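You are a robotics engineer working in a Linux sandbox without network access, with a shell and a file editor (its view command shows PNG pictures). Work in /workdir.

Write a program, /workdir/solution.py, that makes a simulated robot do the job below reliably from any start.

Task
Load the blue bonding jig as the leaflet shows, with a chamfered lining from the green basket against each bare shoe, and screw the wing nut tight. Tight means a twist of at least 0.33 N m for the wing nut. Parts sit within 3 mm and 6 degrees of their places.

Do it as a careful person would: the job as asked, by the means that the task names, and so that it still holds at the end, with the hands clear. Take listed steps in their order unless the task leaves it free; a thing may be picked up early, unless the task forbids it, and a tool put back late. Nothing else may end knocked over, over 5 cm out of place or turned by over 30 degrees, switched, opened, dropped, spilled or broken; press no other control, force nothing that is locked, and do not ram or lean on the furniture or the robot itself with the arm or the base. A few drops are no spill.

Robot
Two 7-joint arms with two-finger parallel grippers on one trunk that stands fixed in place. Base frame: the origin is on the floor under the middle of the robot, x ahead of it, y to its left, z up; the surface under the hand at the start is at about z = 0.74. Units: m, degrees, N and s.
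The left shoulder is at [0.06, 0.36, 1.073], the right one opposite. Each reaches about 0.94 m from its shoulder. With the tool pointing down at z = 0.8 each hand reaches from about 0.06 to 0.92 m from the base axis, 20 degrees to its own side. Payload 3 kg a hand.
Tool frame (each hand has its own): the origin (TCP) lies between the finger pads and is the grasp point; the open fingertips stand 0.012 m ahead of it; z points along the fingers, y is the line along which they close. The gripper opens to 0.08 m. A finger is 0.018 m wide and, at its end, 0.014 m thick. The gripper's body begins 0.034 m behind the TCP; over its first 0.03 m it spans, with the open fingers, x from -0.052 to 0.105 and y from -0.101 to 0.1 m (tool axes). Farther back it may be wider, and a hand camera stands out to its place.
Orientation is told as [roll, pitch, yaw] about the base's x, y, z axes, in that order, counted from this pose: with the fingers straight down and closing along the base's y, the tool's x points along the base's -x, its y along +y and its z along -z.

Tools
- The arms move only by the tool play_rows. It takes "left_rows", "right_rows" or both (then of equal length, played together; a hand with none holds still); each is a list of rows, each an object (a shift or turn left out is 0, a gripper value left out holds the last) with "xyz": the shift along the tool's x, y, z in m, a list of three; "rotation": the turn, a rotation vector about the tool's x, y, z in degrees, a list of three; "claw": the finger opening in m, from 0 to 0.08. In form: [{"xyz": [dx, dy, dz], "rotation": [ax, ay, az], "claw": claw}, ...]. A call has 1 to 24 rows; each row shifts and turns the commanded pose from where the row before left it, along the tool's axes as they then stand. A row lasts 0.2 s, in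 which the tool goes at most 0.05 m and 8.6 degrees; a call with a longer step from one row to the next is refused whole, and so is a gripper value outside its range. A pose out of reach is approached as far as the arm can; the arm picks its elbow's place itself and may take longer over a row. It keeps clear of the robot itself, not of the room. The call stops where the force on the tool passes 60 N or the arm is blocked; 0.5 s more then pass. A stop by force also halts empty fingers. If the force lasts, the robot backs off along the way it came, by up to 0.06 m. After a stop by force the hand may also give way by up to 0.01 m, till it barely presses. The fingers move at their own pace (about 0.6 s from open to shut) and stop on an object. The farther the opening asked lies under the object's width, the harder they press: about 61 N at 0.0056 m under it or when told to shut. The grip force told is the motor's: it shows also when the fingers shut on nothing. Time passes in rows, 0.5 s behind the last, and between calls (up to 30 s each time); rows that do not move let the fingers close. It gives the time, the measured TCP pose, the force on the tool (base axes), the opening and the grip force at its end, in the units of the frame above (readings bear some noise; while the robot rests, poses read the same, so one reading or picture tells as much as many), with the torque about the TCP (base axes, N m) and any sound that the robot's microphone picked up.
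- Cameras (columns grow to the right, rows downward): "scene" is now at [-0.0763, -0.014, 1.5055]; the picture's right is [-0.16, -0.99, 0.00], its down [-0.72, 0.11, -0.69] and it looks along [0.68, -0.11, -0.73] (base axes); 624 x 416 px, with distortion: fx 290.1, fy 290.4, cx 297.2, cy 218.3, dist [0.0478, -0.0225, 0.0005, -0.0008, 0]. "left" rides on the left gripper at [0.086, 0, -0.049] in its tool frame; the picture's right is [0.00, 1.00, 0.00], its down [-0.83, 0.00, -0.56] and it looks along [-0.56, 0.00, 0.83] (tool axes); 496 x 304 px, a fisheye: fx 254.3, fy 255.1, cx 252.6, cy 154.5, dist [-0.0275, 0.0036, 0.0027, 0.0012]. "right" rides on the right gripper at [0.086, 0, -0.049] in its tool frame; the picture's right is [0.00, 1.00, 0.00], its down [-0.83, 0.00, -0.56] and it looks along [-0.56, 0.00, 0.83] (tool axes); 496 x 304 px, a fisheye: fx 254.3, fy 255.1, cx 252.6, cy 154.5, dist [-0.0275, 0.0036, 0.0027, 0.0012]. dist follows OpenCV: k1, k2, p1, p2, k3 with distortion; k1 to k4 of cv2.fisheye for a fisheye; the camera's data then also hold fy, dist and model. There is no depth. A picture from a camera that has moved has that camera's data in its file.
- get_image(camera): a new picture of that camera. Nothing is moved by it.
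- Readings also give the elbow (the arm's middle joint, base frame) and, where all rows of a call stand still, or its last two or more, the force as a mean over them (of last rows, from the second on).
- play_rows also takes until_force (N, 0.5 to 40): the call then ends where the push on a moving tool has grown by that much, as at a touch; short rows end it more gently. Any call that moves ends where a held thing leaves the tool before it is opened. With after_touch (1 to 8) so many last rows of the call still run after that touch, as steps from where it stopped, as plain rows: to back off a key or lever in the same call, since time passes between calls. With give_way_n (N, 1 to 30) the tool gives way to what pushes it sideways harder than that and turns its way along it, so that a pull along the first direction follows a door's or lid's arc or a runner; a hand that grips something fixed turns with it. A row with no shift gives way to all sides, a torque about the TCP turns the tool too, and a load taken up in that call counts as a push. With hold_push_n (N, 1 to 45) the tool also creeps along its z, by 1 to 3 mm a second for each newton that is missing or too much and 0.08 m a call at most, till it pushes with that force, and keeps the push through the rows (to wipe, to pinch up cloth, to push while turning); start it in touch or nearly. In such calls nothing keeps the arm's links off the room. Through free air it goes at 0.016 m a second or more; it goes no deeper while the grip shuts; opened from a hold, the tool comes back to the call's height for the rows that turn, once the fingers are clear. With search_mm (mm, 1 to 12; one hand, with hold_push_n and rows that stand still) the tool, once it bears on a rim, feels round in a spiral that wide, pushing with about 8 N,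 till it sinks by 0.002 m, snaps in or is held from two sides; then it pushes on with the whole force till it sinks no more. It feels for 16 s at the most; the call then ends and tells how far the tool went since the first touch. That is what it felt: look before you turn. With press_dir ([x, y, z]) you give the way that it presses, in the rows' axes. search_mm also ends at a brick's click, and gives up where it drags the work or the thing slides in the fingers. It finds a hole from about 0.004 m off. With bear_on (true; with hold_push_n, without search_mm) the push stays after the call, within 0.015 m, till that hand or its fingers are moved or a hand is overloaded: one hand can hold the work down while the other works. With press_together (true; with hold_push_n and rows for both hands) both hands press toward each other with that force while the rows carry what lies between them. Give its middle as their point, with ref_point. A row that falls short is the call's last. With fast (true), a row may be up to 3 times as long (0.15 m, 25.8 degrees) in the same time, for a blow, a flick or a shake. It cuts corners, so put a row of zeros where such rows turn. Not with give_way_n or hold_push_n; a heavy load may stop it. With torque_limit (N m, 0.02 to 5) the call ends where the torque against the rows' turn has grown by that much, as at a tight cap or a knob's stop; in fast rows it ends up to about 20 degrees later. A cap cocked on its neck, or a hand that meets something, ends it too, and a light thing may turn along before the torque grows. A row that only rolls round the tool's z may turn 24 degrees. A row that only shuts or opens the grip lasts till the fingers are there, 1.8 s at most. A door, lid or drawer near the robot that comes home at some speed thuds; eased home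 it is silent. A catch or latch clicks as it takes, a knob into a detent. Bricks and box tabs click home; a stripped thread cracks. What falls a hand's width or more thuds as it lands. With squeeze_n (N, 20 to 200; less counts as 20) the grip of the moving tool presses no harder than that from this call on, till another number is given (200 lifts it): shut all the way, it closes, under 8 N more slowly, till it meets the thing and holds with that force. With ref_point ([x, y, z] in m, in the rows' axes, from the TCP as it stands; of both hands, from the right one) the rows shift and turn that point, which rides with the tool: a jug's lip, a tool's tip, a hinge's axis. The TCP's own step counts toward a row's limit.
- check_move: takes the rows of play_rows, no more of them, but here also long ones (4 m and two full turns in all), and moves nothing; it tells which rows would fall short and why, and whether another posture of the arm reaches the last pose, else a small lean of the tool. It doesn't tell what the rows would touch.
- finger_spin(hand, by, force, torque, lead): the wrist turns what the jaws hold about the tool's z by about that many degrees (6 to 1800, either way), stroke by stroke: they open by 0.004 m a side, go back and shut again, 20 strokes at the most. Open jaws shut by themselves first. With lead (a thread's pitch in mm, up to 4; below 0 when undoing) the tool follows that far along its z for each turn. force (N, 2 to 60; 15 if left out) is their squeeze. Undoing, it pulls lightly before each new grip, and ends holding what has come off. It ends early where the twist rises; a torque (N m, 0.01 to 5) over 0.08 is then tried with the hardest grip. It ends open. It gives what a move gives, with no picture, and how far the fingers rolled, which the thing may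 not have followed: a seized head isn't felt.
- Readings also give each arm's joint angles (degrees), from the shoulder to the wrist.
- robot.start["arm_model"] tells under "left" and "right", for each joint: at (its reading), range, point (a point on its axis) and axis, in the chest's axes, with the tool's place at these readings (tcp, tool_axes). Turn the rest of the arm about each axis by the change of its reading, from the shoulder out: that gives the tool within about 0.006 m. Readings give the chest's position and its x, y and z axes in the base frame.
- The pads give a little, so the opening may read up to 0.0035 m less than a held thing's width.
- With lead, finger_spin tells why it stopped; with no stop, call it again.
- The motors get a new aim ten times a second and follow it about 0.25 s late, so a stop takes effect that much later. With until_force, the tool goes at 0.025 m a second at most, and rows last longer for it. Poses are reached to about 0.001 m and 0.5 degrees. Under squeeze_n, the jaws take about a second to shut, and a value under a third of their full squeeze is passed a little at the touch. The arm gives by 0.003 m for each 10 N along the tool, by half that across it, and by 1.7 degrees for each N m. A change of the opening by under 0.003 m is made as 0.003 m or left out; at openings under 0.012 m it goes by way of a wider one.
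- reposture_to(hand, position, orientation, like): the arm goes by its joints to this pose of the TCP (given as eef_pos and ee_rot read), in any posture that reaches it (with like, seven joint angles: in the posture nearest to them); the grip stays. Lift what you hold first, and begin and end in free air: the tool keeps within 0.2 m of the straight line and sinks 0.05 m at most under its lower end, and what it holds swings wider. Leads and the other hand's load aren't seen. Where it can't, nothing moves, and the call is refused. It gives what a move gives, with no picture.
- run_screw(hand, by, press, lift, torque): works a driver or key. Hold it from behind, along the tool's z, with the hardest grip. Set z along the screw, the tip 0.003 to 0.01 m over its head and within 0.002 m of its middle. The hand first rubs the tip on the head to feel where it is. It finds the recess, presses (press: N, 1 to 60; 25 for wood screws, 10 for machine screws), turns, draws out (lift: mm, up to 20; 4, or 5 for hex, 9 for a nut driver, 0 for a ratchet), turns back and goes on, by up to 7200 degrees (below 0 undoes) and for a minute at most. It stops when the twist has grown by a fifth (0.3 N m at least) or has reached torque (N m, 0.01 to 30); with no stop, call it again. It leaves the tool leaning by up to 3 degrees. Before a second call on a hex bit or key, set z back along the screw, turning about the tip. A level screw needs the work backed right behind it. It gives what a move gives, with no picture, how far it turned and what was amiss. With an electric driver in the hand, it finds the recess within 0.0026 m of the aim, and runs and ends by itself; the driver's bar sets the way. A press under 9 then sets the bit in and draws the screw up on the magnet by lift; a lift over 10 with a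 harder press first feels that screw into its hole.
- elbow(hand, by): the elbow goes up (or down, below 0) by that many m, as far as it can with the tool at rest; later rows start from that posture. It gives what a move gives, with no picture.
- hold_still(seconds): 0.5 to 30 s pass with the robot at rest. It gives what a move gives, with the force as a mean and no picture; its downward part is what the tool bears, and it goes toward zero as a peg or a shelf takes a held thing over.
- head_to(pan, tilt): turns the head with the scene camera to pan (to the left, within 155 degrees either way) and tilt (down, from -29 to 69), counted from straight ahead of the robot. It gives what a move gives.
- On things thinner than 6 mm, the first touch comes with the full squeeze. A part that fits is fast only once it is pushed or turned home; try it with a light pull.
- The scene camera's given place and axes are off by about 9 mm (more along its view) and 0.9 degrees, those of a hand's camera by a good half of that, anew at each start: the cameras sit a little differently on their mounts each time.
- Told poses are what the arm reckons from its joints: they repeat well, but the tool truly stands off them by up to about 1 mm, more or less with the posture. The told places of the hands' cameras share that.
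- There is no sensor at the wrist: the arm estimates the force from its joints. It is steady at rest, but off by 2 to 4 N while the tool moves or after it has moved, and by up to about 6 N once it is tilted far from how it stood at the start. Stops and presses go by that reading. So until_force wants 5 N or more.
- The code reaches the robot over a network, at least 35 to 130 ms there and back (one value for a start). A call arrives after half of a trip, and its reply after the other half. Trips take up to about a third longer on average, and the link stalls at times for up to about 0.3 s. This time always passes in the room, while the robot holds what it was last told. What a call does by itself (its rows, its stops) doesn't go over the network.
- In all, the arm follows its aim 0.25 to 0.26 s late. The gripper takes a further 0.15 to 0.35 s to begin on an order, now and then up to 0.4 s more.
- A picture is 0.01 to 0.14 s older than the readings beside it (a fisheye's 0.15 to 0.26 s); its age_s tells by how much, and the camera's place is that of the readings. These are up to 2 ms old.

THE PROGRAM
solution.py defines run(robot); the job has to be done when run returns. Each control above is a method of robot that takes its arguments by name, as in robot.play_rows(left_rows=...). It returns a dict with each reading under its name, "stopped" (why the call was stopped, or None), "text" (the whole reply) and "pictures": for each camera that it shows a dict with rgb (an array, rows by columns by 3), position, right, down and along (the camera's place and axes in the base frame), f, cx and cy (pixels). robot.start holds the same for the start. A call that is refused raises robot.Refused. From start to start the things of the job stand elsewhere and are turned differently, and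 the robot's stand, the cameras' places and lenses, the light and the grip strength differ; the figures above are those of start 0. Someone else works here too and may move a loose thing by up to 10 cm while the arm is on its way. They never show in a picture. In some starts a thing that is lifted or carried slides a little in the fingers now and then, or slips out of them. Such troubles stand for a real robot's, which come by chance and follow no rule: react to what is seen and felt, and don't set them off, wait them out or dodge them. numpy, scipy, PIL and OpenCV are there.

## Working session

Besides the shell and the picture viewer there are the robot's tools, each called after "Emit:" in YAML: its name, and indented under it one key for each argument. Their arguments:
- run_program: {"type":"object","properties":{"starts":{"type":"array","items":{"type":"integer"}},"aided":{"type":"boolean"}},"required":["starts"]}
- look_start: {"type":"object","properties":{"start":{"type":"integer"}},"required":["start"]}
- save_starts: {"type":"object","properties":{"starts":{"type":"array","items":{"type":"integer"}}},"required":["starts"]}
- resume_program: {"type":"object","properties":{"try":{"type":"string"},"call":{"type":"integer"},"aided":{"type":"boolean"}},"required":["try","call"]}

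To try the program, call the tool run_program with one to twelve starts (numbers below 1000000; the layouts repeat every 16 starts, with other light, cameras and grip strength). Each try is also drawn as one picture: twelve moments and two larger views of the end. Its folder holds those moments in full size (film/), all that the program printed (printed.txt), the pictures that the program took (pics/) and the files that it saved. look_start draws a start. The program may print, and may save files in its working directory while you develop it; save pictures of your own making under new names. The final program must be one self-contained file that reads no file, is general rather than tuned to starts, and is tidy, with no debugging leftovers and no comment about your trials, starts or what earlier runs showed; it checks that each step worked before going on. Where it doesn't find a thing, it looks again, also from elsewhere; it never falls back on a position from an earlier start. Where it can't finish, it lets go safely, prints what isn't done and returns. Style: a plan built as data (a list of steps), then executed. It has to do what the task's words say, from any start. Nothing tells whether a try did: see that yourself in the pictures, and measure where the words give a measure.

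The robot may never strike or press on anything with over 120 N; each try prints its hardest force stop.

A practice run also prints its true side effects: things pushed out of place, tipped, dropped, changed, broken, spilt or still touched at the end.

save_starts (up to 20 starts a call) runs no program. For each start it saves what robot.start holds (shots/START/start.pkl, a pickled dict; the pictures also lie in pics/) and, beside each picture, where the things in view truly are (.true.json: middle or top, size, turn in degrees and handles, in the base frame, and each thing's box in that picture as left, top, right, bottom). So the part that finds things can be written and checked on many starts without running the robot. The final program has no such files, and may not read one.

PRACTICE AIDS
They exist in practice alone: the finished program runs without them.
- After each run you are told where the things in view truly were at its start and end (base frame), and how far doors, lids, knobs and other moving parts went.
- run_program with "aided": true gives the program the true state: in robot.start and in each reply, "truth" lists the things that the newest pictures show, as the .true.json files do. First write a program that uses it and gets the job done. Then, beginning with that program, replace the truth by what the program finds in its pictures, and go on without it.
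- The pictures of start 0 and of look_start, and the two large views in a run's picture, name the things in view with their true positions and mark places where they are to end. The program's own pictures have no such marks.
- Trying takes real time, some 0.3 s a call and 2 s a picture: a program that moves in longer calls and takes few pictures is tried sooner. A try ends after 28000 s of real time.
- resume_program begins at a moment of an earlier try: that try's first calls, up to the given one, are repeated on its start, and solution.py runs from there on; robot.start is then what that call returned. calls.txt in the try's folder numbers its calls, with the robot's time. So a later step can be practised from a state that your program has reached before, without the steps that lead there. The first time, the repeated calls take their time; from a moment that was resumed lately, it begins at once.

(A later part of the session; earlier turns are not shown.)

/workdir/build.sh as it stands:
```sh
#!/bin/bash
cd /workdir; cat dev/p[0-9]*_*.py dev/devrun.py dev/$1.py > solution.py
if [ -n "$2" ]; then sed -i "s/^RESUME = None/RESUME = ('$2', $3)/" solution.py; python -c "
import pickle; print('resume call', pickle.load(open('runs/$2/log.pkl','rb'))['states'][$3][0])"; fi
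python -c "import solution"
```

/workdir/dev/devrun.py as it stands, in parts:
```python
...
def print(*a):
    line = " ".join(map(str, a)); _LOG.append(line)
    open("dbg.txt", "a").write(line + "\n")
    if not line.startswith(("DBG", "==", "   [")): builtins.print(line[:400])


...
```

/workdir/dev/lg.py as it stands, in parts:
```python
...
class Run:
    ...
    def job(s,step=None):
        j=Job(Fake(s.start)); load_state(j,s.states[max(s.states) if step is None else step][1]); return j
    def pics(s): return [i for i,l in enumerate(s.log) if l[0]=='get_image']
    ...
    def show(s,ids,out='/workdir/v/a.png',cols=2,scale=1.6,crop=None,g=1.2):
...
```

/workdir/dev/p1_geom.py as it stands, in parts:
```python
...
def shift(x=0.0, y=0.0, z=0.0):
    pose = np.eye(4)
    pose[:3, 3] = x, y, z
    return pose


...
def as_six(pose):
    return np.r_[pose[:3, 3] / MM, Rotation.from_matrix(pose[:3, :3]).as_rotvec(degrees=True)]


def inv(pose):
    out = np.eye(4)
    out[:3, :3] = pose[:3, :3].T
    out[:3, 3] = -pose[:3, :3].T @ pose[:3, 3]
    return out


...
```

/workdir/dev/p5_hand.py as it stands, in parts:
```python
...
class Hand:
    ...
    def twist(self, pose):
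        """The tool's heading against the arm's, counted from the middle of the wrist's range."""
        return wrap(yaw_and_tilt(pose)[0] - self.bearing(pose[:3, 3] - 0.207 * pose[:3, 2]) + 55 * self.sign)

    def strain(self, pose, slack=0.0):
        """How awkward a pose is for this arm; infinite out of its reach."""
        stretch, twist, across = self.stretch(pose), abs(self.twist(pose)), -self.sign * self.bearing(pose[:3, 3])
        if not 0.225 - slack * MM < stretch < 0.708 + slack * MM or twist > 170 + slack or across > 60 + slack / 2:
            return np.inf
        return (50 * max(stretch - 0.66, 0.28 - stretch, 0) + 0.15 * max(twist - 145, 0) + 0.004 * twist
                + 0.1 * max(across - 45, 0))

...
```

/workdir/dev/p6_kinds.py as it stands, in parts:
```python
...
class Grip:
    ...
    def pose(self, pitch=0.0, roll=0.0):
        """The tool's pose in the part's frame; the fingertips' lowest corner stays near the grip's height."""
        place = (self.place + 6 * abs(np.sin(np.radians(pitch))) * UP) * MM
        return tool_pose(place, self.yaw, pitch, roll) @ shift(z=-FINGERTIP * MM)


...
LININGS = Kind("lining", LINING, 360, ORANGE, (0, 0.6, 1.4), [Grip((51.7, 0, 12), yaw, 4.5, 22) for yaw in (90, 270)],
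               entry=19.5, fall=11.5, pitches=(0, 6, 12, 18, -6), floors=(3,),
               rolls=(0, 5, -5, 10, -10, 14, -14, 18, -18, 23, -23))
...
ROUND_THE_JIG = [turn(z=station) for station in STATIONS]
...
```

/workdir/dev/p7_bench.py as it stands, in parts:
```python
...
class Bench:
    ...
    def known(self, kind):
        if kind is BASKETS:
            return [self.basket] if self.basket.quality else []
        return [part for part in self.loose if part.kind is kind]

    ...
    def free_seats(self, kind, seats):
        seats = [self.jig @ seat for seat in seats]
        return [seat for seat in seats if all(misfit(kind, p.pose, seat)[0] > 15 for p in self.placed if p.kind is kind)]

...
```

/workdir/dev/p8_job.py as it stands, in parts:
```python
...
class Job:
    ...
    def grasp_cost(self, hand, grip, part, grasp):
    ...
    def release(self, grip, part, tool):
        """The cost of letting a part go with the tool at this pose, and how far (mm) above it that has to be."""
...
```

```bash
cd /workdir/dev && sed -n 1,420p p8_job.py
```

```text
# ---------------------------------------------------------------- doing the job

HOVER, ATTEMPTS = 55.0, 8


@dataclass
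class Way:
    """How a part gets to a seat: grasp is the tool's pose at the grip, held the part's pose in the tool."""
    hand: Hand
    grip: Grip
    part: Part
    grasp: np.ndarray
    held: np.ndarray
    seat: np.ndarray


class Job:
    def __init__(self, robot):
        self.robot, self.bench = robot, Bench()
        self.hands = [Hand(robot, "right"), Hand(robot, "left")]
        self.active, self.scene, self.carried = None, None, None

    # ------------------------------------------------------------ getting about

    def travel(self, hand, goal, load=None, opening=None):
        """Rise, cross at the least height that clears everything, and come down on the goal."""
        boxes = hand_boxes(max(hand.opening, opening or 0), 0)
        if load is not None:
            boxes = np.concatenate([boxes, [[load.min(0), load.max(0)]]])
        clouds, start = self.bench.clouds(margin=7.0), hand.aim
        clear = lambda pose: (np.isfinite(hand.strain(pose, 12)) and lowest(pose, boxes) > self.bench.table + 0.048
                              and np.isfinite(crowding(pose, boxes, clouds)))
        bearing = hand.bearing((start[:3, 3] + goal[:3, 3]) / 2)
        detours = [[]] + [[tool_pose((*(hand.shoulder[:2] + polar(away, bearing)), 0), yaw_and_tilt(like)[0])]
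                          for away in (0.55, 0.42) for like in (start, goal)]
        for detour, height in itertools.product(detours, self.bench.table + np.arange(0.06, 0.33, 0.012)):
            stops = [raised(pose, max(height - pose[2, 3], 0) / MM) for pose in (start, *detour, goal)]
            if all(map(clear, stops)) and all(clear(p) for a, b in zip(stops, stops[1:]) for p in hand.path(a, b, 15)):
                hand.move(*stops, goal, stride=STRIDE if load is None else LOADED_STRIDE, opening=opening)
                return
        raise Trouble(f"the {hand.side} hand has no clear way")

    def use(self, hand):
        """Make this the hand at work: the other one goes aside, and this one's camera is calibrated."""
        if self.active not in (None, hand):
            self.travel(self.active, self.active.park)
        self.active = hand
        if not hand.calibrated:
            self.calibrate(hand)

    def viewpoint(self, hand, target, distance, yaw, pitch):
        """The cost and the pose of the best look at a target, near this heading (from the arm's) and pitch."""
        poses = [(0.03 * abs(y) + 0.1 * abs(p) + hand.strain(pose), pose)
                 for y in (0, 25, -25, 50, -50) for p in (0, -10, -20, -30, -40) if pitch + p > -26
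                 for pose in [hand.looking_at(target, distance, hand.bearing(target) + yaw + y, pitch + p)]]
        boxes, clouds = hand_boxes(OPEN), self.bench.clouds(margin=15.0)
        return cheapest(poses, lambda pose: crowding(pose, boxes, clouds)
                        if lowest(pose, boxes) > self.bench.table + 0.088 else np.inf)

    # ------------------------------------------------------------ finding things

    def get_bearings(self):
        """Put both arms aside and find the jig, the basket and the leaflets with the head's camera."""
        for hand in self.hands:
            hand.move(hand.park, opening=OPEN)
        pan, tilt = self.robot.start["head pan, tilt"]
        for turned in (0, 30, -30, 60, -60):
            if turned:
                self.robot.head_to(pan=pan + turned, tilt=tilt)
            self.scene = View(self.robot.get_image(camera="scene")["pictures"]["scene"])
            jig = find_blue_plate(self.scene, Map((0.6, 0), 0.7, 0.003), TABLE_GUESS + PLATE_THICK * MM)
            if jig is not None:
                self.bench.set_jig(jig)
                self.map_room()
                return
        raise Trouble("the blue jig was not found")

    def map_room(self):
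        """Place the basket and the leaflets by the head's picture, shifted so that its jig falls on the known one."""
        bench, jig = self.bench, self.bench.jig[:3, 3]
        shown = find_blue_plate(self.scene, Map(jig, 0.2, 0.003), jig[2])
        if shown is not None:
            self.scene.pose = shift(*(jig - shown[:3, 3])) @ self.scene.pose
        beyond = np.linalg.norm(jig[:2] - self.scene.pose[:2, 3])
        bench.boards = find_boards(self.scene, Map(jig, 0.8, 0.003), bench.table, beyond)
        guess, = scan(self.scene, Map(jig, 0.5, 0.004), BASKET, BASKETS.tint, np.eye(4), bench.table, np.arange(0, 180, 3), 1)
        bench.basket = Part(BASKETS, guess)

    def calibrate(self, hand):
        """Look at the jig from several sides to learn where it is and how the hand's camera truly sits."""
        bench, first = self.bench, not any(h.calibrated for h in self.hands)
        views, spotted, guess = [], [], bench.jig
        for distance, yaw, pitch in ((0.21, 0, 25), (0.17, -75, 22), (0.17, 0, -15), (0.17, 75, 22), (0.17, 60, -5),
                                     (0.19, -45, 0), (0.24, 30, 15), (0.24, -30, 15)):
            pose = self.viewpoint(hand, guess[:3, 3] + 0.01 * UP, distance, yaw, pitch)[1]
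            if pose is None or len(views) == 5:
                continue
            self.travel(hand, pose, opening=OPEN)
            view = hand.look()
            unsure = first and not views
            if unsure:
                plate = find_blue_plate(view, Map(guess[:3, 3], 0.16, 0.002), guess[2, 3])
                guess = guess if plate is None else plate
            others = [(p.kind.shape, p.pose) for p in bench.placed]
            support, jig = spot_jig(view, guess, others, (0, 90, 180, 270) if unsure else (0,))
            if support > 0.6:
                views, spotted, guess = views + [view], spotted + [jig], level(jig)
        if len(views) < 3:
            raise Trouble(f"the {hand.side} camera does not make out the jig")
        hand.mount, jig = calibrate(views, spotted)
        hand.calibrated = True
        print("DBG calibrated", hand.side, len(views), as_six(hand.mount), as_six(jig))
        if first:
            bench.set_jig(jig)
            self.map_room()

    def take_stock(self):
        self.use(self.hands[0])
        self.survey({BASKETS: 1}, self.bench.basket.middle)
        self.survey({SHOES: 3, RINGS: 1, CONES: 1, WASHERS: 1, NUTS: 1})

    def survey(self, wanted, near=None):
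        """Look over the table, outward from a place, till as many of each kind are known as wanted."""
        bench = self.bench
        missing = lambda: [kind for kind, count in wanted.items() if len(bench.known(kind)) < count]
        away = bench.jig[:3, 3] - bench.basket.middle
        focus = bench.jig[:3, 3] + 0.13 * away / np.linalg.norm(away) if near is None else near
        spots = np.r_[focus[:2], bench.table] + grid(450, 450, 0, step=150)
        spots = [spot for spot in sorted(spots, key=lambda spot: np.linalg.norm(spot - focus))
                 if np.linalg.norm(spot - bench.jig[:3, 3]) < 0.55 and not bench.behind_boards(spot)]
        for yaw, distance in ((0, 0.27), (60, 0.22), (-60, 0.22)):
            views = []
            for spot in spots[:40 if yaw == 0 else 9]:
                if not missing():
                    return
                if any(view.shows_well(spot) for view in views):
                    continue
                looks = [(cost + 4 * (hand is not self.active), hand, pose) for hand in self.hands
                         for cost, pose in [self.viewpoint(hand, spot, distance, yaw, 22)] if pose is not None]
                if looks:
                    _, hand, pose = min(looks, key=lambda look: look[0])
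                    self.use(hand)
                    self.travel(hand, pose, opening=OPEN)
                    views.append(hand.look())
                    for kind in missing():
                        bench.notice(views[-1], kind)
                    print("DBG survey", spot, [(p.kind.name, round(p.quality, 2)) for p in bench.loose])

    # ------------------------------------------------------------ choosing a way

    def grasp_cost(self, hand, grip, part, grasp):
        kind, table = part.kind, self.bench.table
        boxes, body = hand_boxes(grip.opening, grip.width), BODY_BOXES * MM
        over_table = (lowest(grasp, body) - table) / MM
        if lowest(grasp, boxes) < table + 2 * MM or over_table < 20 or gap(grasp, body, carry(part.pose, kind.shape.cloud)) < 4:
            return np.inf
        return (0.1 * max(45 - over_table, 0) + 0.1 * hand.strain(raised(grasp, HOVER), 8)
                + crowding(grasp, boxes, self.bench.clouds(without=part)))

    def release(self, grip, part, tool):
        """The cost of letting a part go with the tool at this pose, and how far (mm) above it that has to be."""
        kind = part.kind
        boxes, clouds = hand_boxes(grip.loose, grip.width), self.bench.clouds(without=part)
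        free = lambda by: (lowest(raised(tool, by), boxes) > self.bench.table + 2 * MM
                           and np.isfinite(crowding(raised(tool, by), boxes, clouds)))
        low, high = 0.0, 0.0 if free(0) else kind.fall
        if not free(high):
            return np.inf, kind.fall
        while high - low > 0.6:
            low, high = (low, (low + high) / 2) if free((low + high) / 2) else ((low + high) / 2, high)
        return 0.12 * high + crowding(raised(tool, high), boxes, clouds[:-1]), high

    def choose(self, kind, parts, seats, pitches, end_twist=None):
        """The easiest way to bring one of the parts to one of the seats, or None."""
        ways = {}

        def effort(option):
            hand, grip, pitch = option
            held = inv(grip.pose(pitch))
            grasps = [(hand.strain(grasp) + 0.12 * abs(roll), (part, grasp))
                      for part in parts for spin in kind.spins() for roll in kind.rolls
                      for grasp in [part.pose @ turn(z=spin) @ grip.pose(pitch, roll)]]
            taking, taken = cheapest(grasps, lambda item: self.grasp_cost(hand, grip, *item))
            if taken is None:
                return np.inf
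            twist, weight = (hand.twist(taken[1]), 0.003) if end_twist is None else (end_twist, 0.05)
            ends = [(hand.strain(seat @ inv(held)) + weight * abs(hand.twist(seat @ inv(held)) - twist), seat)
                    for place in seats for spin in kind.spins() for seat in [place @ turn(z=spin)]]
            putting, seat = cheapest(ends, lambda seat: self.release(grip, taken[0], seat @ inv(held))[0])
            ways[option] = Way(hand, grip, *taken, held, seat)
            return taking + putting

        options = [(0.1 * abs(pitch) + 1.5 * (hand is not self.active) + 1.5 * (not hand.calibrated) + grip.cost,
                    (hand, grip, pitch))
                   for hand in self.hands for grip in kind.grips for pitch in pitches]
        cost, option = cheapest(options, effort)
        print("DBG choose", kind.name, round(cost, 1), option and (option[0].side, *option[1:]))
        return ways.get(option)

    def plan(self, kind, seats):
        """A way to a seat on the jig or, where there is none, to a free place that allows one; and which it is."""
        bench, upright = self.bench, {"pitches": (0,), "end_twist": 140} if kind is NUTS else {"pitches": kind.pitches}
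        if not bench.known(kind):
            self.survey({kind: 1}, bench.basket.middle if kind is LININGS else None)
        if not bench.known(kind):
            raise Trouble(f"no {kind.name} was found")
        way = self.choose(kind, bench.known(kind), seats, **upright)
        if way:
            return way, True
        for spot in bench.free_spots(kind):
            places = [shift(*spot) @ turn(z=yaw) @ shift(*-kind.shape.middle * [1, 1, 0]) for yaw in range(0, kind.period or 1, 45)]
            places = [place for place in places if self.choose(kind, [Part(kind, place)], seats, **upright)]
            way = places and self.choose(kind, bench.known(kind), places, kind.pitches)
            if way:
                return way, False
        bench.forget(kind)
        raise Trouble(f"no hand can bring the {kind.name} to its seat")

    # ------------------------------------------------------------ taking and putting

    def pick(self, kind, seats):
        """Take a part; returns its way and whether that leads to the jig."""
        bench = self.bench
        for _ in range(5):
            way, direct = self.plan(kind, seats)
            hand, grip, part = way.hand, way.grip, way.part
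            self.use(hand)
            hold, before = inv(part.pose) @ way.grasp, part.pose
            self.travel(hand, raised(way.grasp, HOVER), opening=grip.opening)
            if not bench.look_again(hand.look(), part):
                self.survey({kind: 1}, part.middle)
            elif misfit(kind, part.pose, before)[0] < 15 and np.isfinite(self.grasp_cost(hand, grip, part, part.pose @ hold)):
                break
        else:
            raise Trouble(f"the {kind.name} is not where it was seen")
        top = (carry(part.pose, kind.shape.points)[:, 2].max() - lowest(part.pose @ hold, hand_boxes(grip.opening))) / MM
        hand.move(raised(part.pose @ hold, top + 5), stride=15)
        if not bench.look_closely(hand.look(), part):
            raise Trouble(f"the {kind.name} has moved")
        hand.trim(raised(part.pose @ hold, top + 3))
        left = hand.lower((hand.pose[2, 3] - (part.pose @ hold)[2, 3]) / MM)
        print("DBG grasp off", as_six(inv(part.pose @ hold) @ hand.pose), left)
        if left > 1.5:
            raise Trouble(f"the fingers met something at the {kind.name}")
        hand.grip(0)
        print("DBG width", hand.opening)
        if not max(grip.width - 4, 0.8) < hand.opening < grip.width + 3:
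            raise Trouble(f"the grip missed the {kind.name}")
        bench.take(part)
        self.carried = way
        hand.move(raised(hand.aim, 22), stride=5)
        return way, direct

    def carry_to(self, way, height):
        kind, seat = way.part.kind, way.seat
        self.travel(way.hand, raised(seat @ inv(way.held), height), load=carry(way.held, kind.shape.points))

    def line_up(self, way):
        """Measure the held part against the jig and bring it just over its seat; returns the tool's seated pose."""
        hand, kind = way.hand, way.part.kind
        for _ in range(3):
            view = hand.look()
            way.held = self.bench.held_in(view, kind, way.held)
            jig = self.bench.jig_in(view, [(kind.shape, view.tool @ way.held)])
            goal = level(jig) @ inv(self.bench.jig) @ way.seat @ inv(way.held)
            off = as_six(inv(goal) @ raised(hand.pose, (goal[2, 3] - hand.pose[2, 3]) / MM))
            print("DBG line up", as_six(inv(self.bench.jig) @ jig), off)
            if np.linalg.norm(off[:3]) < 3 and np.linalg.norm(off[3:]) < 4:
                break
            hand.move(raised(goal, kind.entry + 8), stride=NEAR_STRIDE)
        hand.trim(raised(goal, kind.entry + 3))
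        return goal

    def put_on_jig(self, way):
        hand, kind = way.hand, way.part.kind
        for _ in range(4):
            goal = self.line_up(way)
            above = lambda: (hand.pose[2, 3] - goal[2, 3]) / MM
            fall = self.release(way.grip, way.part, goal)[1]
            left = hand.lower(above() - fall - 0.3, until=12)
            print("DBG lowered", fall, left, above(), hand.force)
            if above() < kind.fall + 0.8:
                break
            hand.move(raised(goal, kind.entry + 8), stride=5)
        else:
            raise Trouble(f"the {kind.name} does not go onto its seat")
        self.let_go(hand, way.grip)

    def let_go(self, hand, grip):
        hand.grip(grip.loose)
        self.carried = None
        hand.move(raised(hand.aim, 15), stride=5)
        hand.move(raised(hand.aim, HOVER - 15), opening=OPEN)

    def set_aside(self, way):
        """Set the part down on a free place, to take it anew."""
        hand, kind = way.hand, way.part.kind
        self.carry_to(way, 45)
        way.held = self.bench.held_in(hand.look(), kind, way.held)
        hand.move(raised(way.seat @ inv(way.held), 6), stride=NEAR_STRIDE)
        hand.lower(6)
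        self.let_go(hand, way.grip)
        self.bench.loose.append(Part(kind, way.seat, GOOD))

    def fetch(self, kind, seats):
        """Take a part with a grip that brings it to a free seat; on the way it may be set down and taken anew."""
        for _ in range(3):
            way, direct = self.pick(kind, self.bench.free_seats(kind, seats))
            if direct:
                self.carry_to(way, kind.entry + 10)
                return way
            self.set_aside(way)
        raise Trouble(f"no grip brings the {kind.name} to its seat")

    def confirm(self, hand, kind, seat):
        """Check that a part sits on its seat; one that does not counts as loose again."""
        part, (distance, angle) = self.bench.seated_in(hand.look(), kind, seat)
        print("DBG seated", kind.name, round(part.quality, 2), as_six(inv(seat) @ part.pose), distance, angle)
        if part.quality > 0.45 and distance < 3.5 and angle < 5:
            self.bench.placed.append(Part(kind, seat, part.quality))
            return
        if part.quality > 0.45:
            self.bench.loose.append(part)
        raise Trouble(f"the {kind.name} is not on its seat")

    def load(self, kind, seats):
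        way = self.fetch(kind, seats)
        self.put_on_jig(way)
        self.confirm(way.hand, kind, way.seat)

    # ------------------------------------------------------------ the wing nut

    def start_thread(self, kind, seats):
        """Set the nut on the stud and give it its first turn under a light push."""
        way = self.fetch(kind, seats)
        hand = way.hand
        for _ in range(4):
            goal = self.line_up(way)
            above = lambda: (hand.pose[2, 3] - goal[2, 3]) / MM
            hand.lower(above() - THREAD_LENGTH + 3)
            print("DBG nut touch", above())
            if above() < THREAD_LENGTH + 2.2:
                break
            hand.move(raised(goal, kind.entry + 8), stride=5)
        else:
            raise Trouble("the wing nut does not go onto the stud")
        stud, start, stroke = (hand.pose @ way.held)[:3, 3], raised(hand.aim, -1.5), hand.twist(hand.aim) + 90
        stopped = hand.play([about(stud, turn(z=-angle)) @ raised(start, -PITCH * angle / 360)
                             for angle in np.linspace(0, stroke, int(stroke / SWING) + 2)], torque_limit=TIGHT / 2)
        print("DBG nut started", above(), stopped, hand.force, hand.moment)
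        nut = shift(*way.seat[:3, 3]) @ shift(z=above() * MM) @ turn(z=heading(hand.pose @ way.held))
        self.let_go(hand, way.grip)
        self.confirm(hand, kind, nut)

    def tighten(self):
        """Turn the nut by its hub, half a turn a stroke, till the twist has risen twice at the seat."""
        hand, bench, nut = self.active, self.bench, self.bench.placed[-1]
        seat, wide = bench.jig @ shift(z=NUT_SEAT * MM), BY_THE_WINGS.opening
        tools = [nut.pose @ turn(z=angle) @ BY_THE_HUB.pose() for angle in (0, 180)]
        tool = min(tools, key=lambda pose: abs(hand.twist(pose) - 40))
        self.travel(hand, raised(tool, 24), opening=wide)
        if hand.lower((hand.pose[2, 3] - tool[2, 3]) / MM) > 2:
            raise Trouble("the fingers met something at the wing nut")
        hand.trim(tool)
        height, stops = (nut.pose[2, 3] - seat[2, 3]) / MM, 0
        while stops < 2:
            if height < -4.5:
                raise Trouble("the wing nut does not come tight")
            hand.grip(0)
            if abs(hand.opening - BY_THE_HUB.width) > 3:
                raise Trouble("the grip missed the wing nut")
            before = hand.twist(hand.pose)
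            stopped = hand.roll(60 if stops else before + 90, 2.6 if stops else 23 if height > 4 else SWING,
                                PITCH * (height > 0), torque_limit=TIGHT)
            stroke = before - hand.twist(hand.pose)
            print("DBG stroke", round(height, 1), round(stroke), hand.force, hand.moment, round(hand.opening, 1))
            if stopped and "torque" not in stopped:
                raise Trouble(f"the turn was held up: {stopped}")
            height, stops = height - PITCH * stroke / 360, stops + 1 if stopped else 0
            nut.pose = about(seat[:3, 3], turn(z=-stroke)) @ raised(nut.pose, -PITCH * stroke / 360)
            if stops < 2 and hand.twist(hand.pose) < -45:
                hand.grip(wide)
                hand.roll(-180)
        self.let_go(hand, BY_THE_WINGS)
        bench.placed.remove(nut)
        part, (distance, angle) = bench.seated_in(hand.look(), NUTS, shift(*seat[:3, 3]) @ turn(z=heading(nut.pose)))
        bench.placed.append(part)
        print("DBG tight", round(part.quality, 2), as_six(inv(seat) @ part.pose), distance, angle)

    # ------------------------------------------------------------ carrying out the plan

    def recover(self):
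        """After a trouble: set down what the hand still holds, and bring the hand into free air."""
        hand, way = self.active, self.carried
        if hand is None:
            return
        self.carried = None
        if way and abs(hand.opening - way.grip.width) < 4 and hand.opening > 1:
            way.seat = way.part.pose
            hand.move(raised(hand.aim, 25), stride=5)
            self.set_aside(way)
            return
        hand.grip(min(hand.opening + 8, OPEN))
        hand.move(raised(hand.aim, max(self.bench.table + 0.11 - hand.aim[2, 3], 0.005) / MM), stride=NEAR_STRIDE)
        if way:
            self.survey({way.part.kind: len(self.bench.known(way.part.kind)) + 1}, hand.pose[:3, 3])

    def carry_out(self, action, *arguments):
        """Do one step of the plan, with new attempts after troubles; returns whether it is done."""
        troubled = False
        for _ in range(ATTEMPTS):
            try:
                if troubled:
                    self.recover()
                getattr(self, action)(*arguments)
                return True
            except (Trouble, self.robot.Refused) as trouble:
                print(f"Trouble: {trouble}.")
```

```bash
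cd /workdir/dev && sed -n 420,440p p8_job.py; echo ------; cat t3.py; echo ------; cat devrun.py; echo ------; cat lg.py; echo -----; cat dv.py; echo ----; cat build.sh ../sm.sh; ls ../ ../runs 2>/dev/null | head -60
```

```text
                print(f"Trouble: {trouble}.")
                troubled = True
        return False

    def withdraw(self):
        """Let go of everything and put the arm aside."""
        for _ in range(3):
            try:
                self.recover()
                if self.active:
                    self.travel(self.active, self.active.park, opening=OPEN)
                return
            except (Trouble, self.robot.Refused) as trouble:
                print(f"Trouble: {trouble}.")
------


RESUME = None
def run(robot):
    import pickle, time, traceback
    np.set_printoptions(precision=2, suppress=True, linewidth=170, legacy="1.25")
    rec, states, first = Recorder(robot), {}, 0
    try:
        if RESUME:
            old = pickle.load(open(f"/workdir/runs/{RESUME[0]}/log.pkl", "rb")); first = RESUME[1]
            rec.n = old["states"][first][0]; rec.log = old["log"][:rec.n + 1]; rec.start = unstrip(rec.log[0][2]); states = {k: v for k, v in old["states"].items() if k < first}
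        job = Job(rec)
        if RESUME: load_state(job, old["states"][first][1])
        result = "ALL DONE"
        for i, (words, *step) in list(enumerate(PLAN))[first:]:
            states[i] = rec.n, dump_state(job)
            print("== step", i, words, "call", rec.n, "cpu", round(time.process_time()))
            if not job.carry_out(*step):
                result = "NOT DONE " + words; break
        states[99] = rec.n, dump_state(job)
        job.withdraw()
    except Exception:
        print(traceback.format_exc()); result = "CRASH " + traceback.format_exc()[-300:]
    finally:
        pickle.dump(dict(log=rec.log, states=states), open("log.pkl", "wb"))
    print(result)
------


import builtins
_LOG = []
def print(*a):
    line = " ".join(map(str, a)); _LOG.append(line)
    open("dbg.txt", "a").write(line + "\n")
    if not line.startswith(("DBG", "==", "   [")): builtins.print(line[:400])


class Recorder:
    def __init__(self, robot):
        self.robot, self.start, self.Refused, self.log, self.n = robot, robot.start, robot.Refused, [], 0
        self.log.append(("start", {}, self.strip(robot.start)))

    @staticmethod
    def strip(r):
        r = dict(r)
        r["pictures"] = {k: {a: (cv2.imencode(".png", b)[1] if a == "rgb" else b) for a, b in p.items()} for k, p in r.get("pictures", {}).items()}
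        return r

    def __getattr__(self, name):
        def call(**kw):
            r = getattr(self.robot, name)(**kw)
            self.n += 1
            self.log.append((name, kw, self.strip(r)))
            if r.get("stopped"): print("   [%d] stopped:" % self.n, r["stopped"])
            if name == "get_image": print("   [%d] picture" % self.n)
            odd = [l for l in r.get("text", "").splitlines() if not l.startswith(("left_", "right_", "chest", "head", "time", "taken", "left joints", "right joints", "stopped"))]
            if odd: print("   [%d]" % self.n, odd)
            return r
        return call


def dump_state(job):
    b = job.bench
    P = lambda p: p and (p.kind.name, p.pose, p.quality)
    return dict(jig=b.jig, table=b.table, basket=P(b.basket), rest=b.rest, boards=b.boards, loose=[P(p) for p in b.loose], placed=[P(p) for p in b.placed],
                vacated=list(b.vacated), active=job.active and job.active.side, hands=[(h.mount, h.calibrated, h.aim, h.pose, h.opening) for h in job.hands])


def load_state(job, s):
    b = job.bench
    K = {k.name: k for k in (SHOES, RINGS, LININGS, CONES, WASHERS, NUTS, BASKETS)}
    P = lambda p: p and Part(K[p[0]], p[1], p[2])
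    b.jig, b.table, b.basket, b.rest, b.boards, b.vacated = s["jig"], s["table"], P(s["basket"]), s["rest"], s["boards"], list(s["vacated"])
    b.loose, b.placed = [P(p) for p in s["loose"]], [P(p) for p in s["placed"]]
    for h, x in zip(job.hands, s["hands"]):
        h.mount, h.calibrated, h.aim, h.pose, h.opening = x
        if h.side == s["active"]: job.active = h


def unstrip(r):
    r = dict(r)
    r["pictures"] = {k: {a: (cv2.imdecode(b, -1) if a == "rgb" else b) for a, b in p.items()} for k, p in r.get("pictures", {}).items()}
    return r
------
from dv import *
exec(open('/workdir/dev/devrun.py').read()); del print
class Fake:
    def __init__(s,start): s.start=start
class Run:
    def __init__(s,name):
        s.name=name
        d=pickle.load(open(glob.glob(f'/workdir/runs/{name}*/log.pkl')[0],'rb')); s.log,s.states=d['log'],d['states']
        s.start=unstrip(s.log[0][2])
    def job(s,step=None):
        j=Job(Fake(s.start)); load_state(j,s.states[max(s.states) if step is None else step][1]); return j
    def pics(s): return [i for i,l in enumerate(s.log) if l[0]=='get_image']
    def view(s,i,step=None):
        j=s.job(step); side=s.log[i][1]['camera']; r=unstrip(s.log[i][2])
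        if side=='scene': return View(r['pictures'][side])
        h=[h for h in j.hands if h.side==side][0]
        k=i
        while side+'_grip_width' not in s.log[k][2]: k-=1
        h.read(s.log[k][2])
        class R:
            def get_image(self,camera): return r
        h.robot=R(); return h.look()
    def show(s,ids,out='/workdir/v/a.png',cols=2,scale=1.6,crop=None,g=1.2):
        ims=[]
        for i in ids:
            p=list(unstrip(s.log[i][2])['pictures'].values())[0]['rgb'][:,:,::-1]
            if s.log[i][1].get('camera')!='scene': p=p[::-1,::-1]
            else: p=cv2.resize(p,(496,304))
            if crop: p=p[crop[1]:crop[3],crop[0]:crop[2]]
            p=cv2.resize(gain(p,g),None,fx=scale,fy=scale,interpolation=cv2.INTER_CUBIC); cv2.putText(p,str(i),(4,18),0,0.6,(0,255,255),2); ims.append(p)
        mont(ims,out,cols,1,False)
-----
import sys,json,glob,time,pickle,os
for f in sorted(glob.glob('/workdir/dev/p[0-9]*_*.py')): exec(compile(open(f).read(),f,'exec'))
from io_ import load,gain
from mont import mont
def draw(view,matches,scale=4,pad=12,g=1.4,dots=True):
    px=np.vstack([m.targets for m in matches if m.count]) 
    lo=np.maximum(px.min(0)-pad,0).astype(int); hi=np.minimum(px.max(0)+pad,view.rgb.shape[1::-1]).astype(int)
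    im=gain(view.rgb[lo[1]:hi[1],lo[0]:hi[0],::-1],g); im=cv2.resize(im,None,fx=scale,fy=scale,interpolation=cv2.INTER_CUBIC)
    for m in matches:
        for t,n,o,w in zip(m.targets,m.normals,m.offsets,m.weights):
            p=(t-n*o-lo+0.5)*scale-0.5
            cv2.circle(im,tuple(np.round(p*8).astype(int)),5,(0,255,0) if abs(o)<0.6 and w>0.05 else (0,0,255),-1,cv2.LINE_AA,3)
    return im[::-1,::-1].copy()
def sheet(ims,out,width=1900):
    rows=[[]];w=0
    for im in ims:
        if w+im.shape[1]>width and rows[-1]: rows.append([]); w=0
        rows[-1].append(im); w+=im.shape[1]
    W=max(sum(i.shape[1] for i in r) for r in rows); H=sum(max(i.shape[0] for i in r) for r in rows)
    c=np.zeros((H,W,3),np.uint8); y=0
    for r in rows:
        x=0
        for i in r: c[y:y+i.shape[0],x:x+i.shape[1]]=i; x+=i.shape[1]
        y+=max(i.shape[0] for i in r)
    cv2.imwrite(out,c)
np.set_printoptions(precision=2,suppress=True,linewidth=170)
----
#!/bin/bash
# condensed debug log of a run
grep -v "picture" /workdir/runs/$1*/dbg.txt | sed 's/Grip(place=//; s/, width=[^)]*)//; s/; the commanded pose.*//; s/DBG //; s/  */ /g' | cut -c1-${2:-170}
../:
build.sh
dev
pics
runs
shots
sm.sh
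solution.py
start0
v

../runs:
002_start1
003_start5
004_start0
005_start0
006_start3
007_start14
008_start14
009_start14
010_start0
010_start9
011_start1
011_start12
011_start13
011_start15
011_start3
011_start6
012_start3
013_start3
014_start3
015_start3
016_start3
017_start3
018_start3
019_start16
019_start18
019_start21
019_start25
020_start17
020_start18
020_start20
020_start21
020_start22
020_start25
020_start28
020_start30cat: build.sh: No such file or directory
```

```bash
cd /workdir && cat build.sh; ./sm.sh 020_start21 150 | tail -60; cd dev; python3 -c "
from lg import *
r=Run('020_start21'); print(r.pics()[-14:], {k:v[0] for k,v in r.states.items()})
j=r.job(8); b=j.bench
print('jig',as_six(b.jig)); print('basket',as_six(b.basket.pose))
for p in b.loose+b.placed: print(p.kind.name, as_six(p.pose), as_six(inv(b.basket.pose)@p.pose@shift(x=.052)), p.quality)
r.show(r.pics()[-4:])
"
```

```text
#!/bin/bash
cd /workdir; cat dev/p[0-9]*_*.py dev/devrun.py dev/$1.py > solution.py
if [ -n "$2" ]; then sed -i "s/^RESUME = None/RESUME = ('$2', $3)/" solution.py; python -c "
import pickle; print('resume call', pickle.load(open('runs/$2/log.pkl','rb'))['states'][$3][0])"; fi
python -c "import solution"
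choose lining inf None
choose lining inf None
choose lining inf None
choose lining inf None
choose lining inf None
choose lining inf None
choose lining inf None
choose lining inf None
choose lining inf None
choose lining inf None
choose lining inf None
choose lining inf None
choose lining inf None
choose lining inf None
choose lining inf None
Trouble: no hand can bring the lining to its seat.
survey [0.56 0.19 0.75] [('spreader cone', 1.74), ('washer', 1.59), ('wing nut', 1.37), ('lining', 1.85)]
choose lining inf None
choose lining inf None
choose lining inf None
choose lining inf None
choose lining inf None
choose lining inf None
choose lining inf None
choose lining inf None
choose lining inf None
choose lining inf None
choose lining inf None
choose lining inf None
choose lining inf None
choose lining inf None
choose lining inf None
choose lining inf None
choose lining inf None
choose lining inf None
choose lining inf None
choose lining inf None
choose lining inf None
choose lining inf None
choose lining inf None
choose lining inf None
choose lining inf None
choose lining inf None
choose lining inf None
choose lining inf None
choose lining inf None
choose lining inf None
choose lining inf None
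choose lining inf None
choose lining inf None
choose lining inf None
choose lining inf None
choose lining inf None
choose lining inf None
choose lining inf None
choose lining inf None
choose lining inf None
choose lining inf None
Trouble: no hand can bring the lining to its seat.
NOT DONE stand the third lining between a shoe and the ring
[138, 140, 142, 145, 147, 156, 162, 166, 170, 174, 178, 182, 186, 190] {0: 0, 1: 3, 2: 17, 3: 47, 4: 65, 5: 83, 6: 103, 7: 129, 8: 162, 99: 190}
jig [573.23  18.48 759.08   0.     0.     6.15]
basket [562.12 190.89 745.04   0.     0.     1.93]
spreader cone [ 574.39 -161.7   745.7    -0.      0.     -0.  ] [  52.37 -354.55    0.66   -0.     -0.     -1.93] 1.7391965747417786
washer [417.13   1.63 745.69   0.     0.    -0.  ] [ -99.3  -186.03    0.65   -0.     -0.     -1.93] 1.585959519411383
wing nut [665.14  19.52 745.67   0.    -0.   140.22] [  58.38 -140.13    0.62   -0.     -0.    138.29] 1.3747191840220367
lining [569.14 177.69 748.7    0.    -0.    10.65] [57.96 -5.54  3.66 -0.   -0.    8.72] 1.9003027639396122
shoe [573.23  18.48 759.08   0.     0.   -53.85] [  34.55 -215.68   14.04    0.     -0.    -55.78] 0.9030927835051547
shoe [573.23  18.48 759.08   0.     0.    66.15] [  27.92 -125.86   14.03   -0.     -0.     64.22] 0.8210922787193974
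shoe [ 573.23   18.48  759.08   -0.     -0.   -173.85] [ -46.55 -176.51   14.03    0.     -0.   -175.78] 0.8757062146892656
clamp ring [573.23  18.48 759.08   0.     0.    96.15] [   1.48 -120.83   14.03   -0.     -0.     94.22] 0.8715986394557823
lining [573.23  18.48 759.08   0.     0.   -53.85] [  34.55 -215.68   14.04    0.     -0.    -55.78] 0.8557046979865772
lining [ 573.23   18.48  759.08   -0.     -0.   -173.85] [ -46.55 -176.51   14.03    0.     -0.   -175.78] 0.8653846153846154
```

```bash
cd /workdir/dev; ../sm.sh 020_start21 150 | grep -v "choose lining inf" | sed -n '/step 6/,$p' | head -60; python3 -c "
from lg import *
r=Run('020_start21')
j=r.job(8); b=j.bench
part=b.known(LININGS)[0]; seats=b.free_seats(LININGS,ROUND_THE_JIG); print(as_six(seats[0]))
for hand in j.hands:
  for grip in LININGS.grips:
    for pitch in LININGS.pitches:
      held=inv(grip.pose(pitch))
      g=[round(hand.strain(gr)+j.grasp_cost(hand,grip,part,gr),1) for roll in LININGS.rolls for gr in [part.pose@grip.pose(pitch,roll)]]
      t=seats[0]@inv(held)
      print(hand.side,grip.yaw,pitch,g,'|',round(hand.strain(t),1),round(hand.twist(t)),j.release(grip,part,t))
"
```

```text
== step 6 stand the first lining between a shoe and the ring call 103 cpu 29
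survey [0.56 0.19 0.75] [('spreader cone', 1.74), ('washer', 1.59), ('wing nut', 1.37), ('lining', 1.9), ('lining', 1.76), ('lining', 1.76)]
choose lining 4.1 ('right', (51.7, 0, 12), yaw=90, 6)
again lining 1.88 [ 0.47 -0.32 -0.02 -0. -0. 0.4 ]
close 0.87 366 [-0.45 0.92 0.05 -0. -0. -0.34]
grasp off [-0.3 0.23 0.11 0.1 -0. 0.02] 0.0
width 3.9
held 0.74 231 [-0.23 0.11 0.06 0.67 0.66 -0.3 ]
held 0.78 243 [ 1.43 0.03 -0.33 -0.03 1.7 0.62]
line up [ 0.32 -0.35 -0.15 -0.05 0.13 0.06] [-0.16 0.21 -0.01 0.68 0.96 -0.4 ]
 [119] stopped: stopped in row 6 (right hand): the force on the tool changed by as much as was asked
lowered 8.625 10.093596707538953 19.018596707538915 [ 0.4 0.7 -0.9]
held 0.7 230 [-0.26 0.16 0.05 0.3 1.36 0.65]
held 0.76 233 [ 0.84 0.01 -1. -0.85 3.85 -0.49]
line up [ 0.69 -0.5 -0.31 -0. 0.11 0.01] [-0.2 0.62 -0. -0.06 1.41 0.6 ]
lowered 8.265625 0.0 8.496549421165621 [-0.9 0.4 0.8]
seated lining 0.86 [ 0.17 1.3 -0.73 0.01 -0.29 -1.76] 0.5227244427583096 1.788198557920139
== step 7 stand the second lining between a shoe and the ring call 129 cpu 34
choose lining 13.3 ('left', (51.7, 0, 12), yaw=90, 6)
calibrated left 5 [-0.74 7.87 5.22 0.28 0.16 -0.2 ] [573.36 18.56 758.69 0.12 0.05 6.37]
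again lining 1.99 [ -0.28 0.9 -0.08 -0. 0. -10.22]
close 0.88 368 [-0.1 -0.08 -0.05 -0. 0. 0.13]
grasp off [-0.62 0.43 0.41 0.09 -0.12 0.06] 0.0
width 4.0
held 0.74 265 [ 0.4 -0.13 0.08 -0.26 -0.47 0.57]
held 0.74 265 [ 0.4 -0.13 0.08 -0.26 -0.47 0.57]
line up [-0.67 0.58 -0.38 0.07 0.13 0.04] [ 0.13 0.55 0.01 -0.62 -0.37 0.26]
lowered 8.984375 0.0 10.113594442817785 [0. 1.4 0.9]
seated lining 0.87 [-0.05 -0.48 0.02 -0.19 -0.59 0.88] 0.6079364963592094 1.077392113138235
== step 8 stand the third lining between a shoe and the ring call 162 cpu 45
Trouble: no hand can bring the lining to its seat.
survey [0.56 0.19 0.75] [('spreader cone', 1.74), ('washer', 1.59), ('wing nut', 1.37), ('lining', 1.83)]
Trouble: no hand can bring the lining to its seat.
survey [0.56 0.19 0.75] [('spreader cone', 1.74), ('washer', 1.59), ('wing nut', 1.37), ('lining', 1.89)]
Trouble: no hand can bring the lining to its seat.
survey [0.56 0.19 0.75] [('spreader cone', 1.74), ('washer', 1.59), ('wing nut', 1.37), ('lining', 1.76)]
Trouble: no hand can bring the lining to its seat.
survey [0.56 0.19 0.75] [('spreader cone', 1.74), ('washer', 1.59), ('wing nut', 1.37), ('lining', 1.86)]
Trouble: no hand can bring the lining to its seat.
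survey [0.56 0.19 0.75] [('spreader cone', 1.74), ('washer', 1.59), ('wing nut', 1.37), ('lining', 1.85)]
Trouble: no hand can bring the lining to its seat.
survey [0.56 0.19 0.75] [('spreader cone', 1.74), ('washer', 1.59), ('wing nut', 1.37), ('lining', 1.71)]
Trouble: no hand can bring the lining to its seat.
survey [0.56 0.19 0.75] [('spreader cone', 1.74), ('washer', 1.59), ('wing nut', 1.37), ('lining', 1.85)]
Trouble: no hand can bring the lining to its seat.
NOT DONE stand the third lining between a shoe and the ring
[573.23  18.48 759.08   0.     0.    66.15]
right 90 0 [np.float64(inf), np.float64(inf), np.float64(inf), np.float64(inf), np.float64(inf), np.float64(inf), np.float64(inf), np.float64(inf), np.float64(inf), inf, np.float64(inf)] | 0.3 63 (inf, 11.5)
right 90 6 [np.float64(inf), inf, np.float64(inf), np.float64(inf), np.float64(inf), np.float64(inf), np.float64(3.4), np.float64(inf), np.float64(inf), inf, np.float64(inf)] | 0.2 61 (inf, 11.5)
right 90 12 [inf, inf, np.float64(inf), np.float64(inf), np.float64(inf), np.float64(inf), np.float64(4.3), np.float64(inf), np.float64(3.3), inf, np.float64(inf)] | 0.2 59 (inf, 11.5)
right 90 18 [inf, inf, inf, np.float64(inf), np.float64(inf), np.float64(inf), np.float64(inf), np.float64(inf), np.float64(4.2), inf, np.float64(inf)] | 0.2 57 (inf, 11.5)
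right 90 -6 [np.float64(inf), np.float64(inf), np.float64(inf), np.float64(inf), np.float64(inf), np.float64(inf), np.float64(inf), np.float64(inf), np.float64(inf), inf, np.float64(inf)] | 0.3 64 (inf, 11.5)
right 270 0 [inf, inf, np.float64(inf), np.float64(inf), np.float64(inf), np.float64(inf), np.float64(inf), np.float64(inf), np.float64(inf), inf, inf] | 0.5 -117 (inf, 11.5)
right 270 6 [np.float64(inf), inf, np.float64(inf), np.float64(inf), np.float64(inf), np.float64(inf), np.float64(inf), np.float64(inf), np.float64(inf), inf, inf] | 0.5 -116 (inf, 11.5)
right 270 12 [np.float64(inf), np.float64(inf), np.float64(inf), np.float64(inf), np.float64(inf), np.float64(inf), np.float64(inf), np.float64(inf), np.float64(inf), inf, inf] | 0.5 -114 (inf, 11.5)
right 270 18 [np.float64(inf), np.float64(inf), np.float64(inf), np.float64(inf), np.float64(inf), np.float64(inf), np.float64(inf), np.float64(inf), np.float64(inf), inf, inf] | 0.5 -113 (inf, 11.5)
right 270 -6 [inf, inf, inf, np.float64(inf), np.float64(inf), np.float64(inf), np.float64(inf), np.float64(inf), np.float64(inf), inf, inf] | 0.5 -119 (inf, 11.5)
left 90 0 [np.float64(inf), np.float64(inf), np.float64(inf), np.float64(inf), np.float64(inf), np.float64(inf), np.float64(inf), np.float64(inf), np.float64(inf), np.float64(inf), inf] | 0.5 -120 (inf, 11.5)
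left 90 6 [np.float64(inf), np.float64(inf), np.float64(inf), np.float64(inf), np.float64(inf), np.float64(inf), np.float64(inf), np.float64(inf), np.float64(inf), np.float64(inf), inf] | 0.5 -120 (inf, 11.5)
left 90 12 [np.float64(inf), np.float64(inf), np.float64(inf), np.float64(inf), np.float64(inf), np.float64(inf), np.float64(inf), np.float64(inf), np.float64(inf), np.float64(inf), inf] | 0.5 -120 (inf, 11.5)
left 90 18 [np.float64(inf), np.float64(inf), np.float64(inf), np.float64(inf), np.float64(inf), np.float64(inf), np.float64(inf), np.float64(inf), np.float64(inf), np.float64(inf), inf] | 0.5 -119 (inf, 11.5)
left 90 -6 [np.float64(inf), np.float64(inf), np.float64(inf), np.float64(inf), np.float64(inf), np.float64(inf), np.float64(inf), np.float64(inf), np.float64(inf), inf, inf] | 0.5 -120 (inf, 11.5)
left 270 0 [np.float64(inf), np.float64(inf), np.float64(inf), np.float64(inf), np.float64(inf), np.float64(inf), np.float64(inf), np.float64(inf), np.float64(inf), np.float64(inf), np.float64(inf)] | 0.2 60 (inf, 11.5)
left 270 6 [np.float64(inf), np.float64(inf), np.float64(inf), np.float64(inf), np.float64(inf), np.float64(2.7), np.float64(inf), np.float64(3.4), np.float64(inf), np.float64(inf), np.float64(inf)] | 0.2 60 (inf, 11.5)
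left 270 12 [np.float64(inf), np.float64(inf), np.float64(inf), np.float64(inf), np.float64(inf), np.float64(inf), np.float64(inf), np.float64(2.6), np.float64(inf), np.float64(inf), np.float64(inf)] | 0.2 60 (inf, 11.5)
left 270 18 [np.float64(inf), np.float64(inf), np.float64(inf), np.float64(inf), np.float64(inf), np.float64(inf), np.float64(inf), np.float64(3.5), np.float64(inf), np.float64(inf), np.float64(inf)] | 0.2 59 (inf, 11.5)
left 270 -6 [np.float64(inf), np.float64(inf), np.float64(inf), np.float64(inf), np.float64(inf), np.float64(inf), np.float64(inf), np.float64(inf), np.float64(inf), np.float64(inf), np.float64(inf)] | 0.2 60 (inf, 11.5)
```

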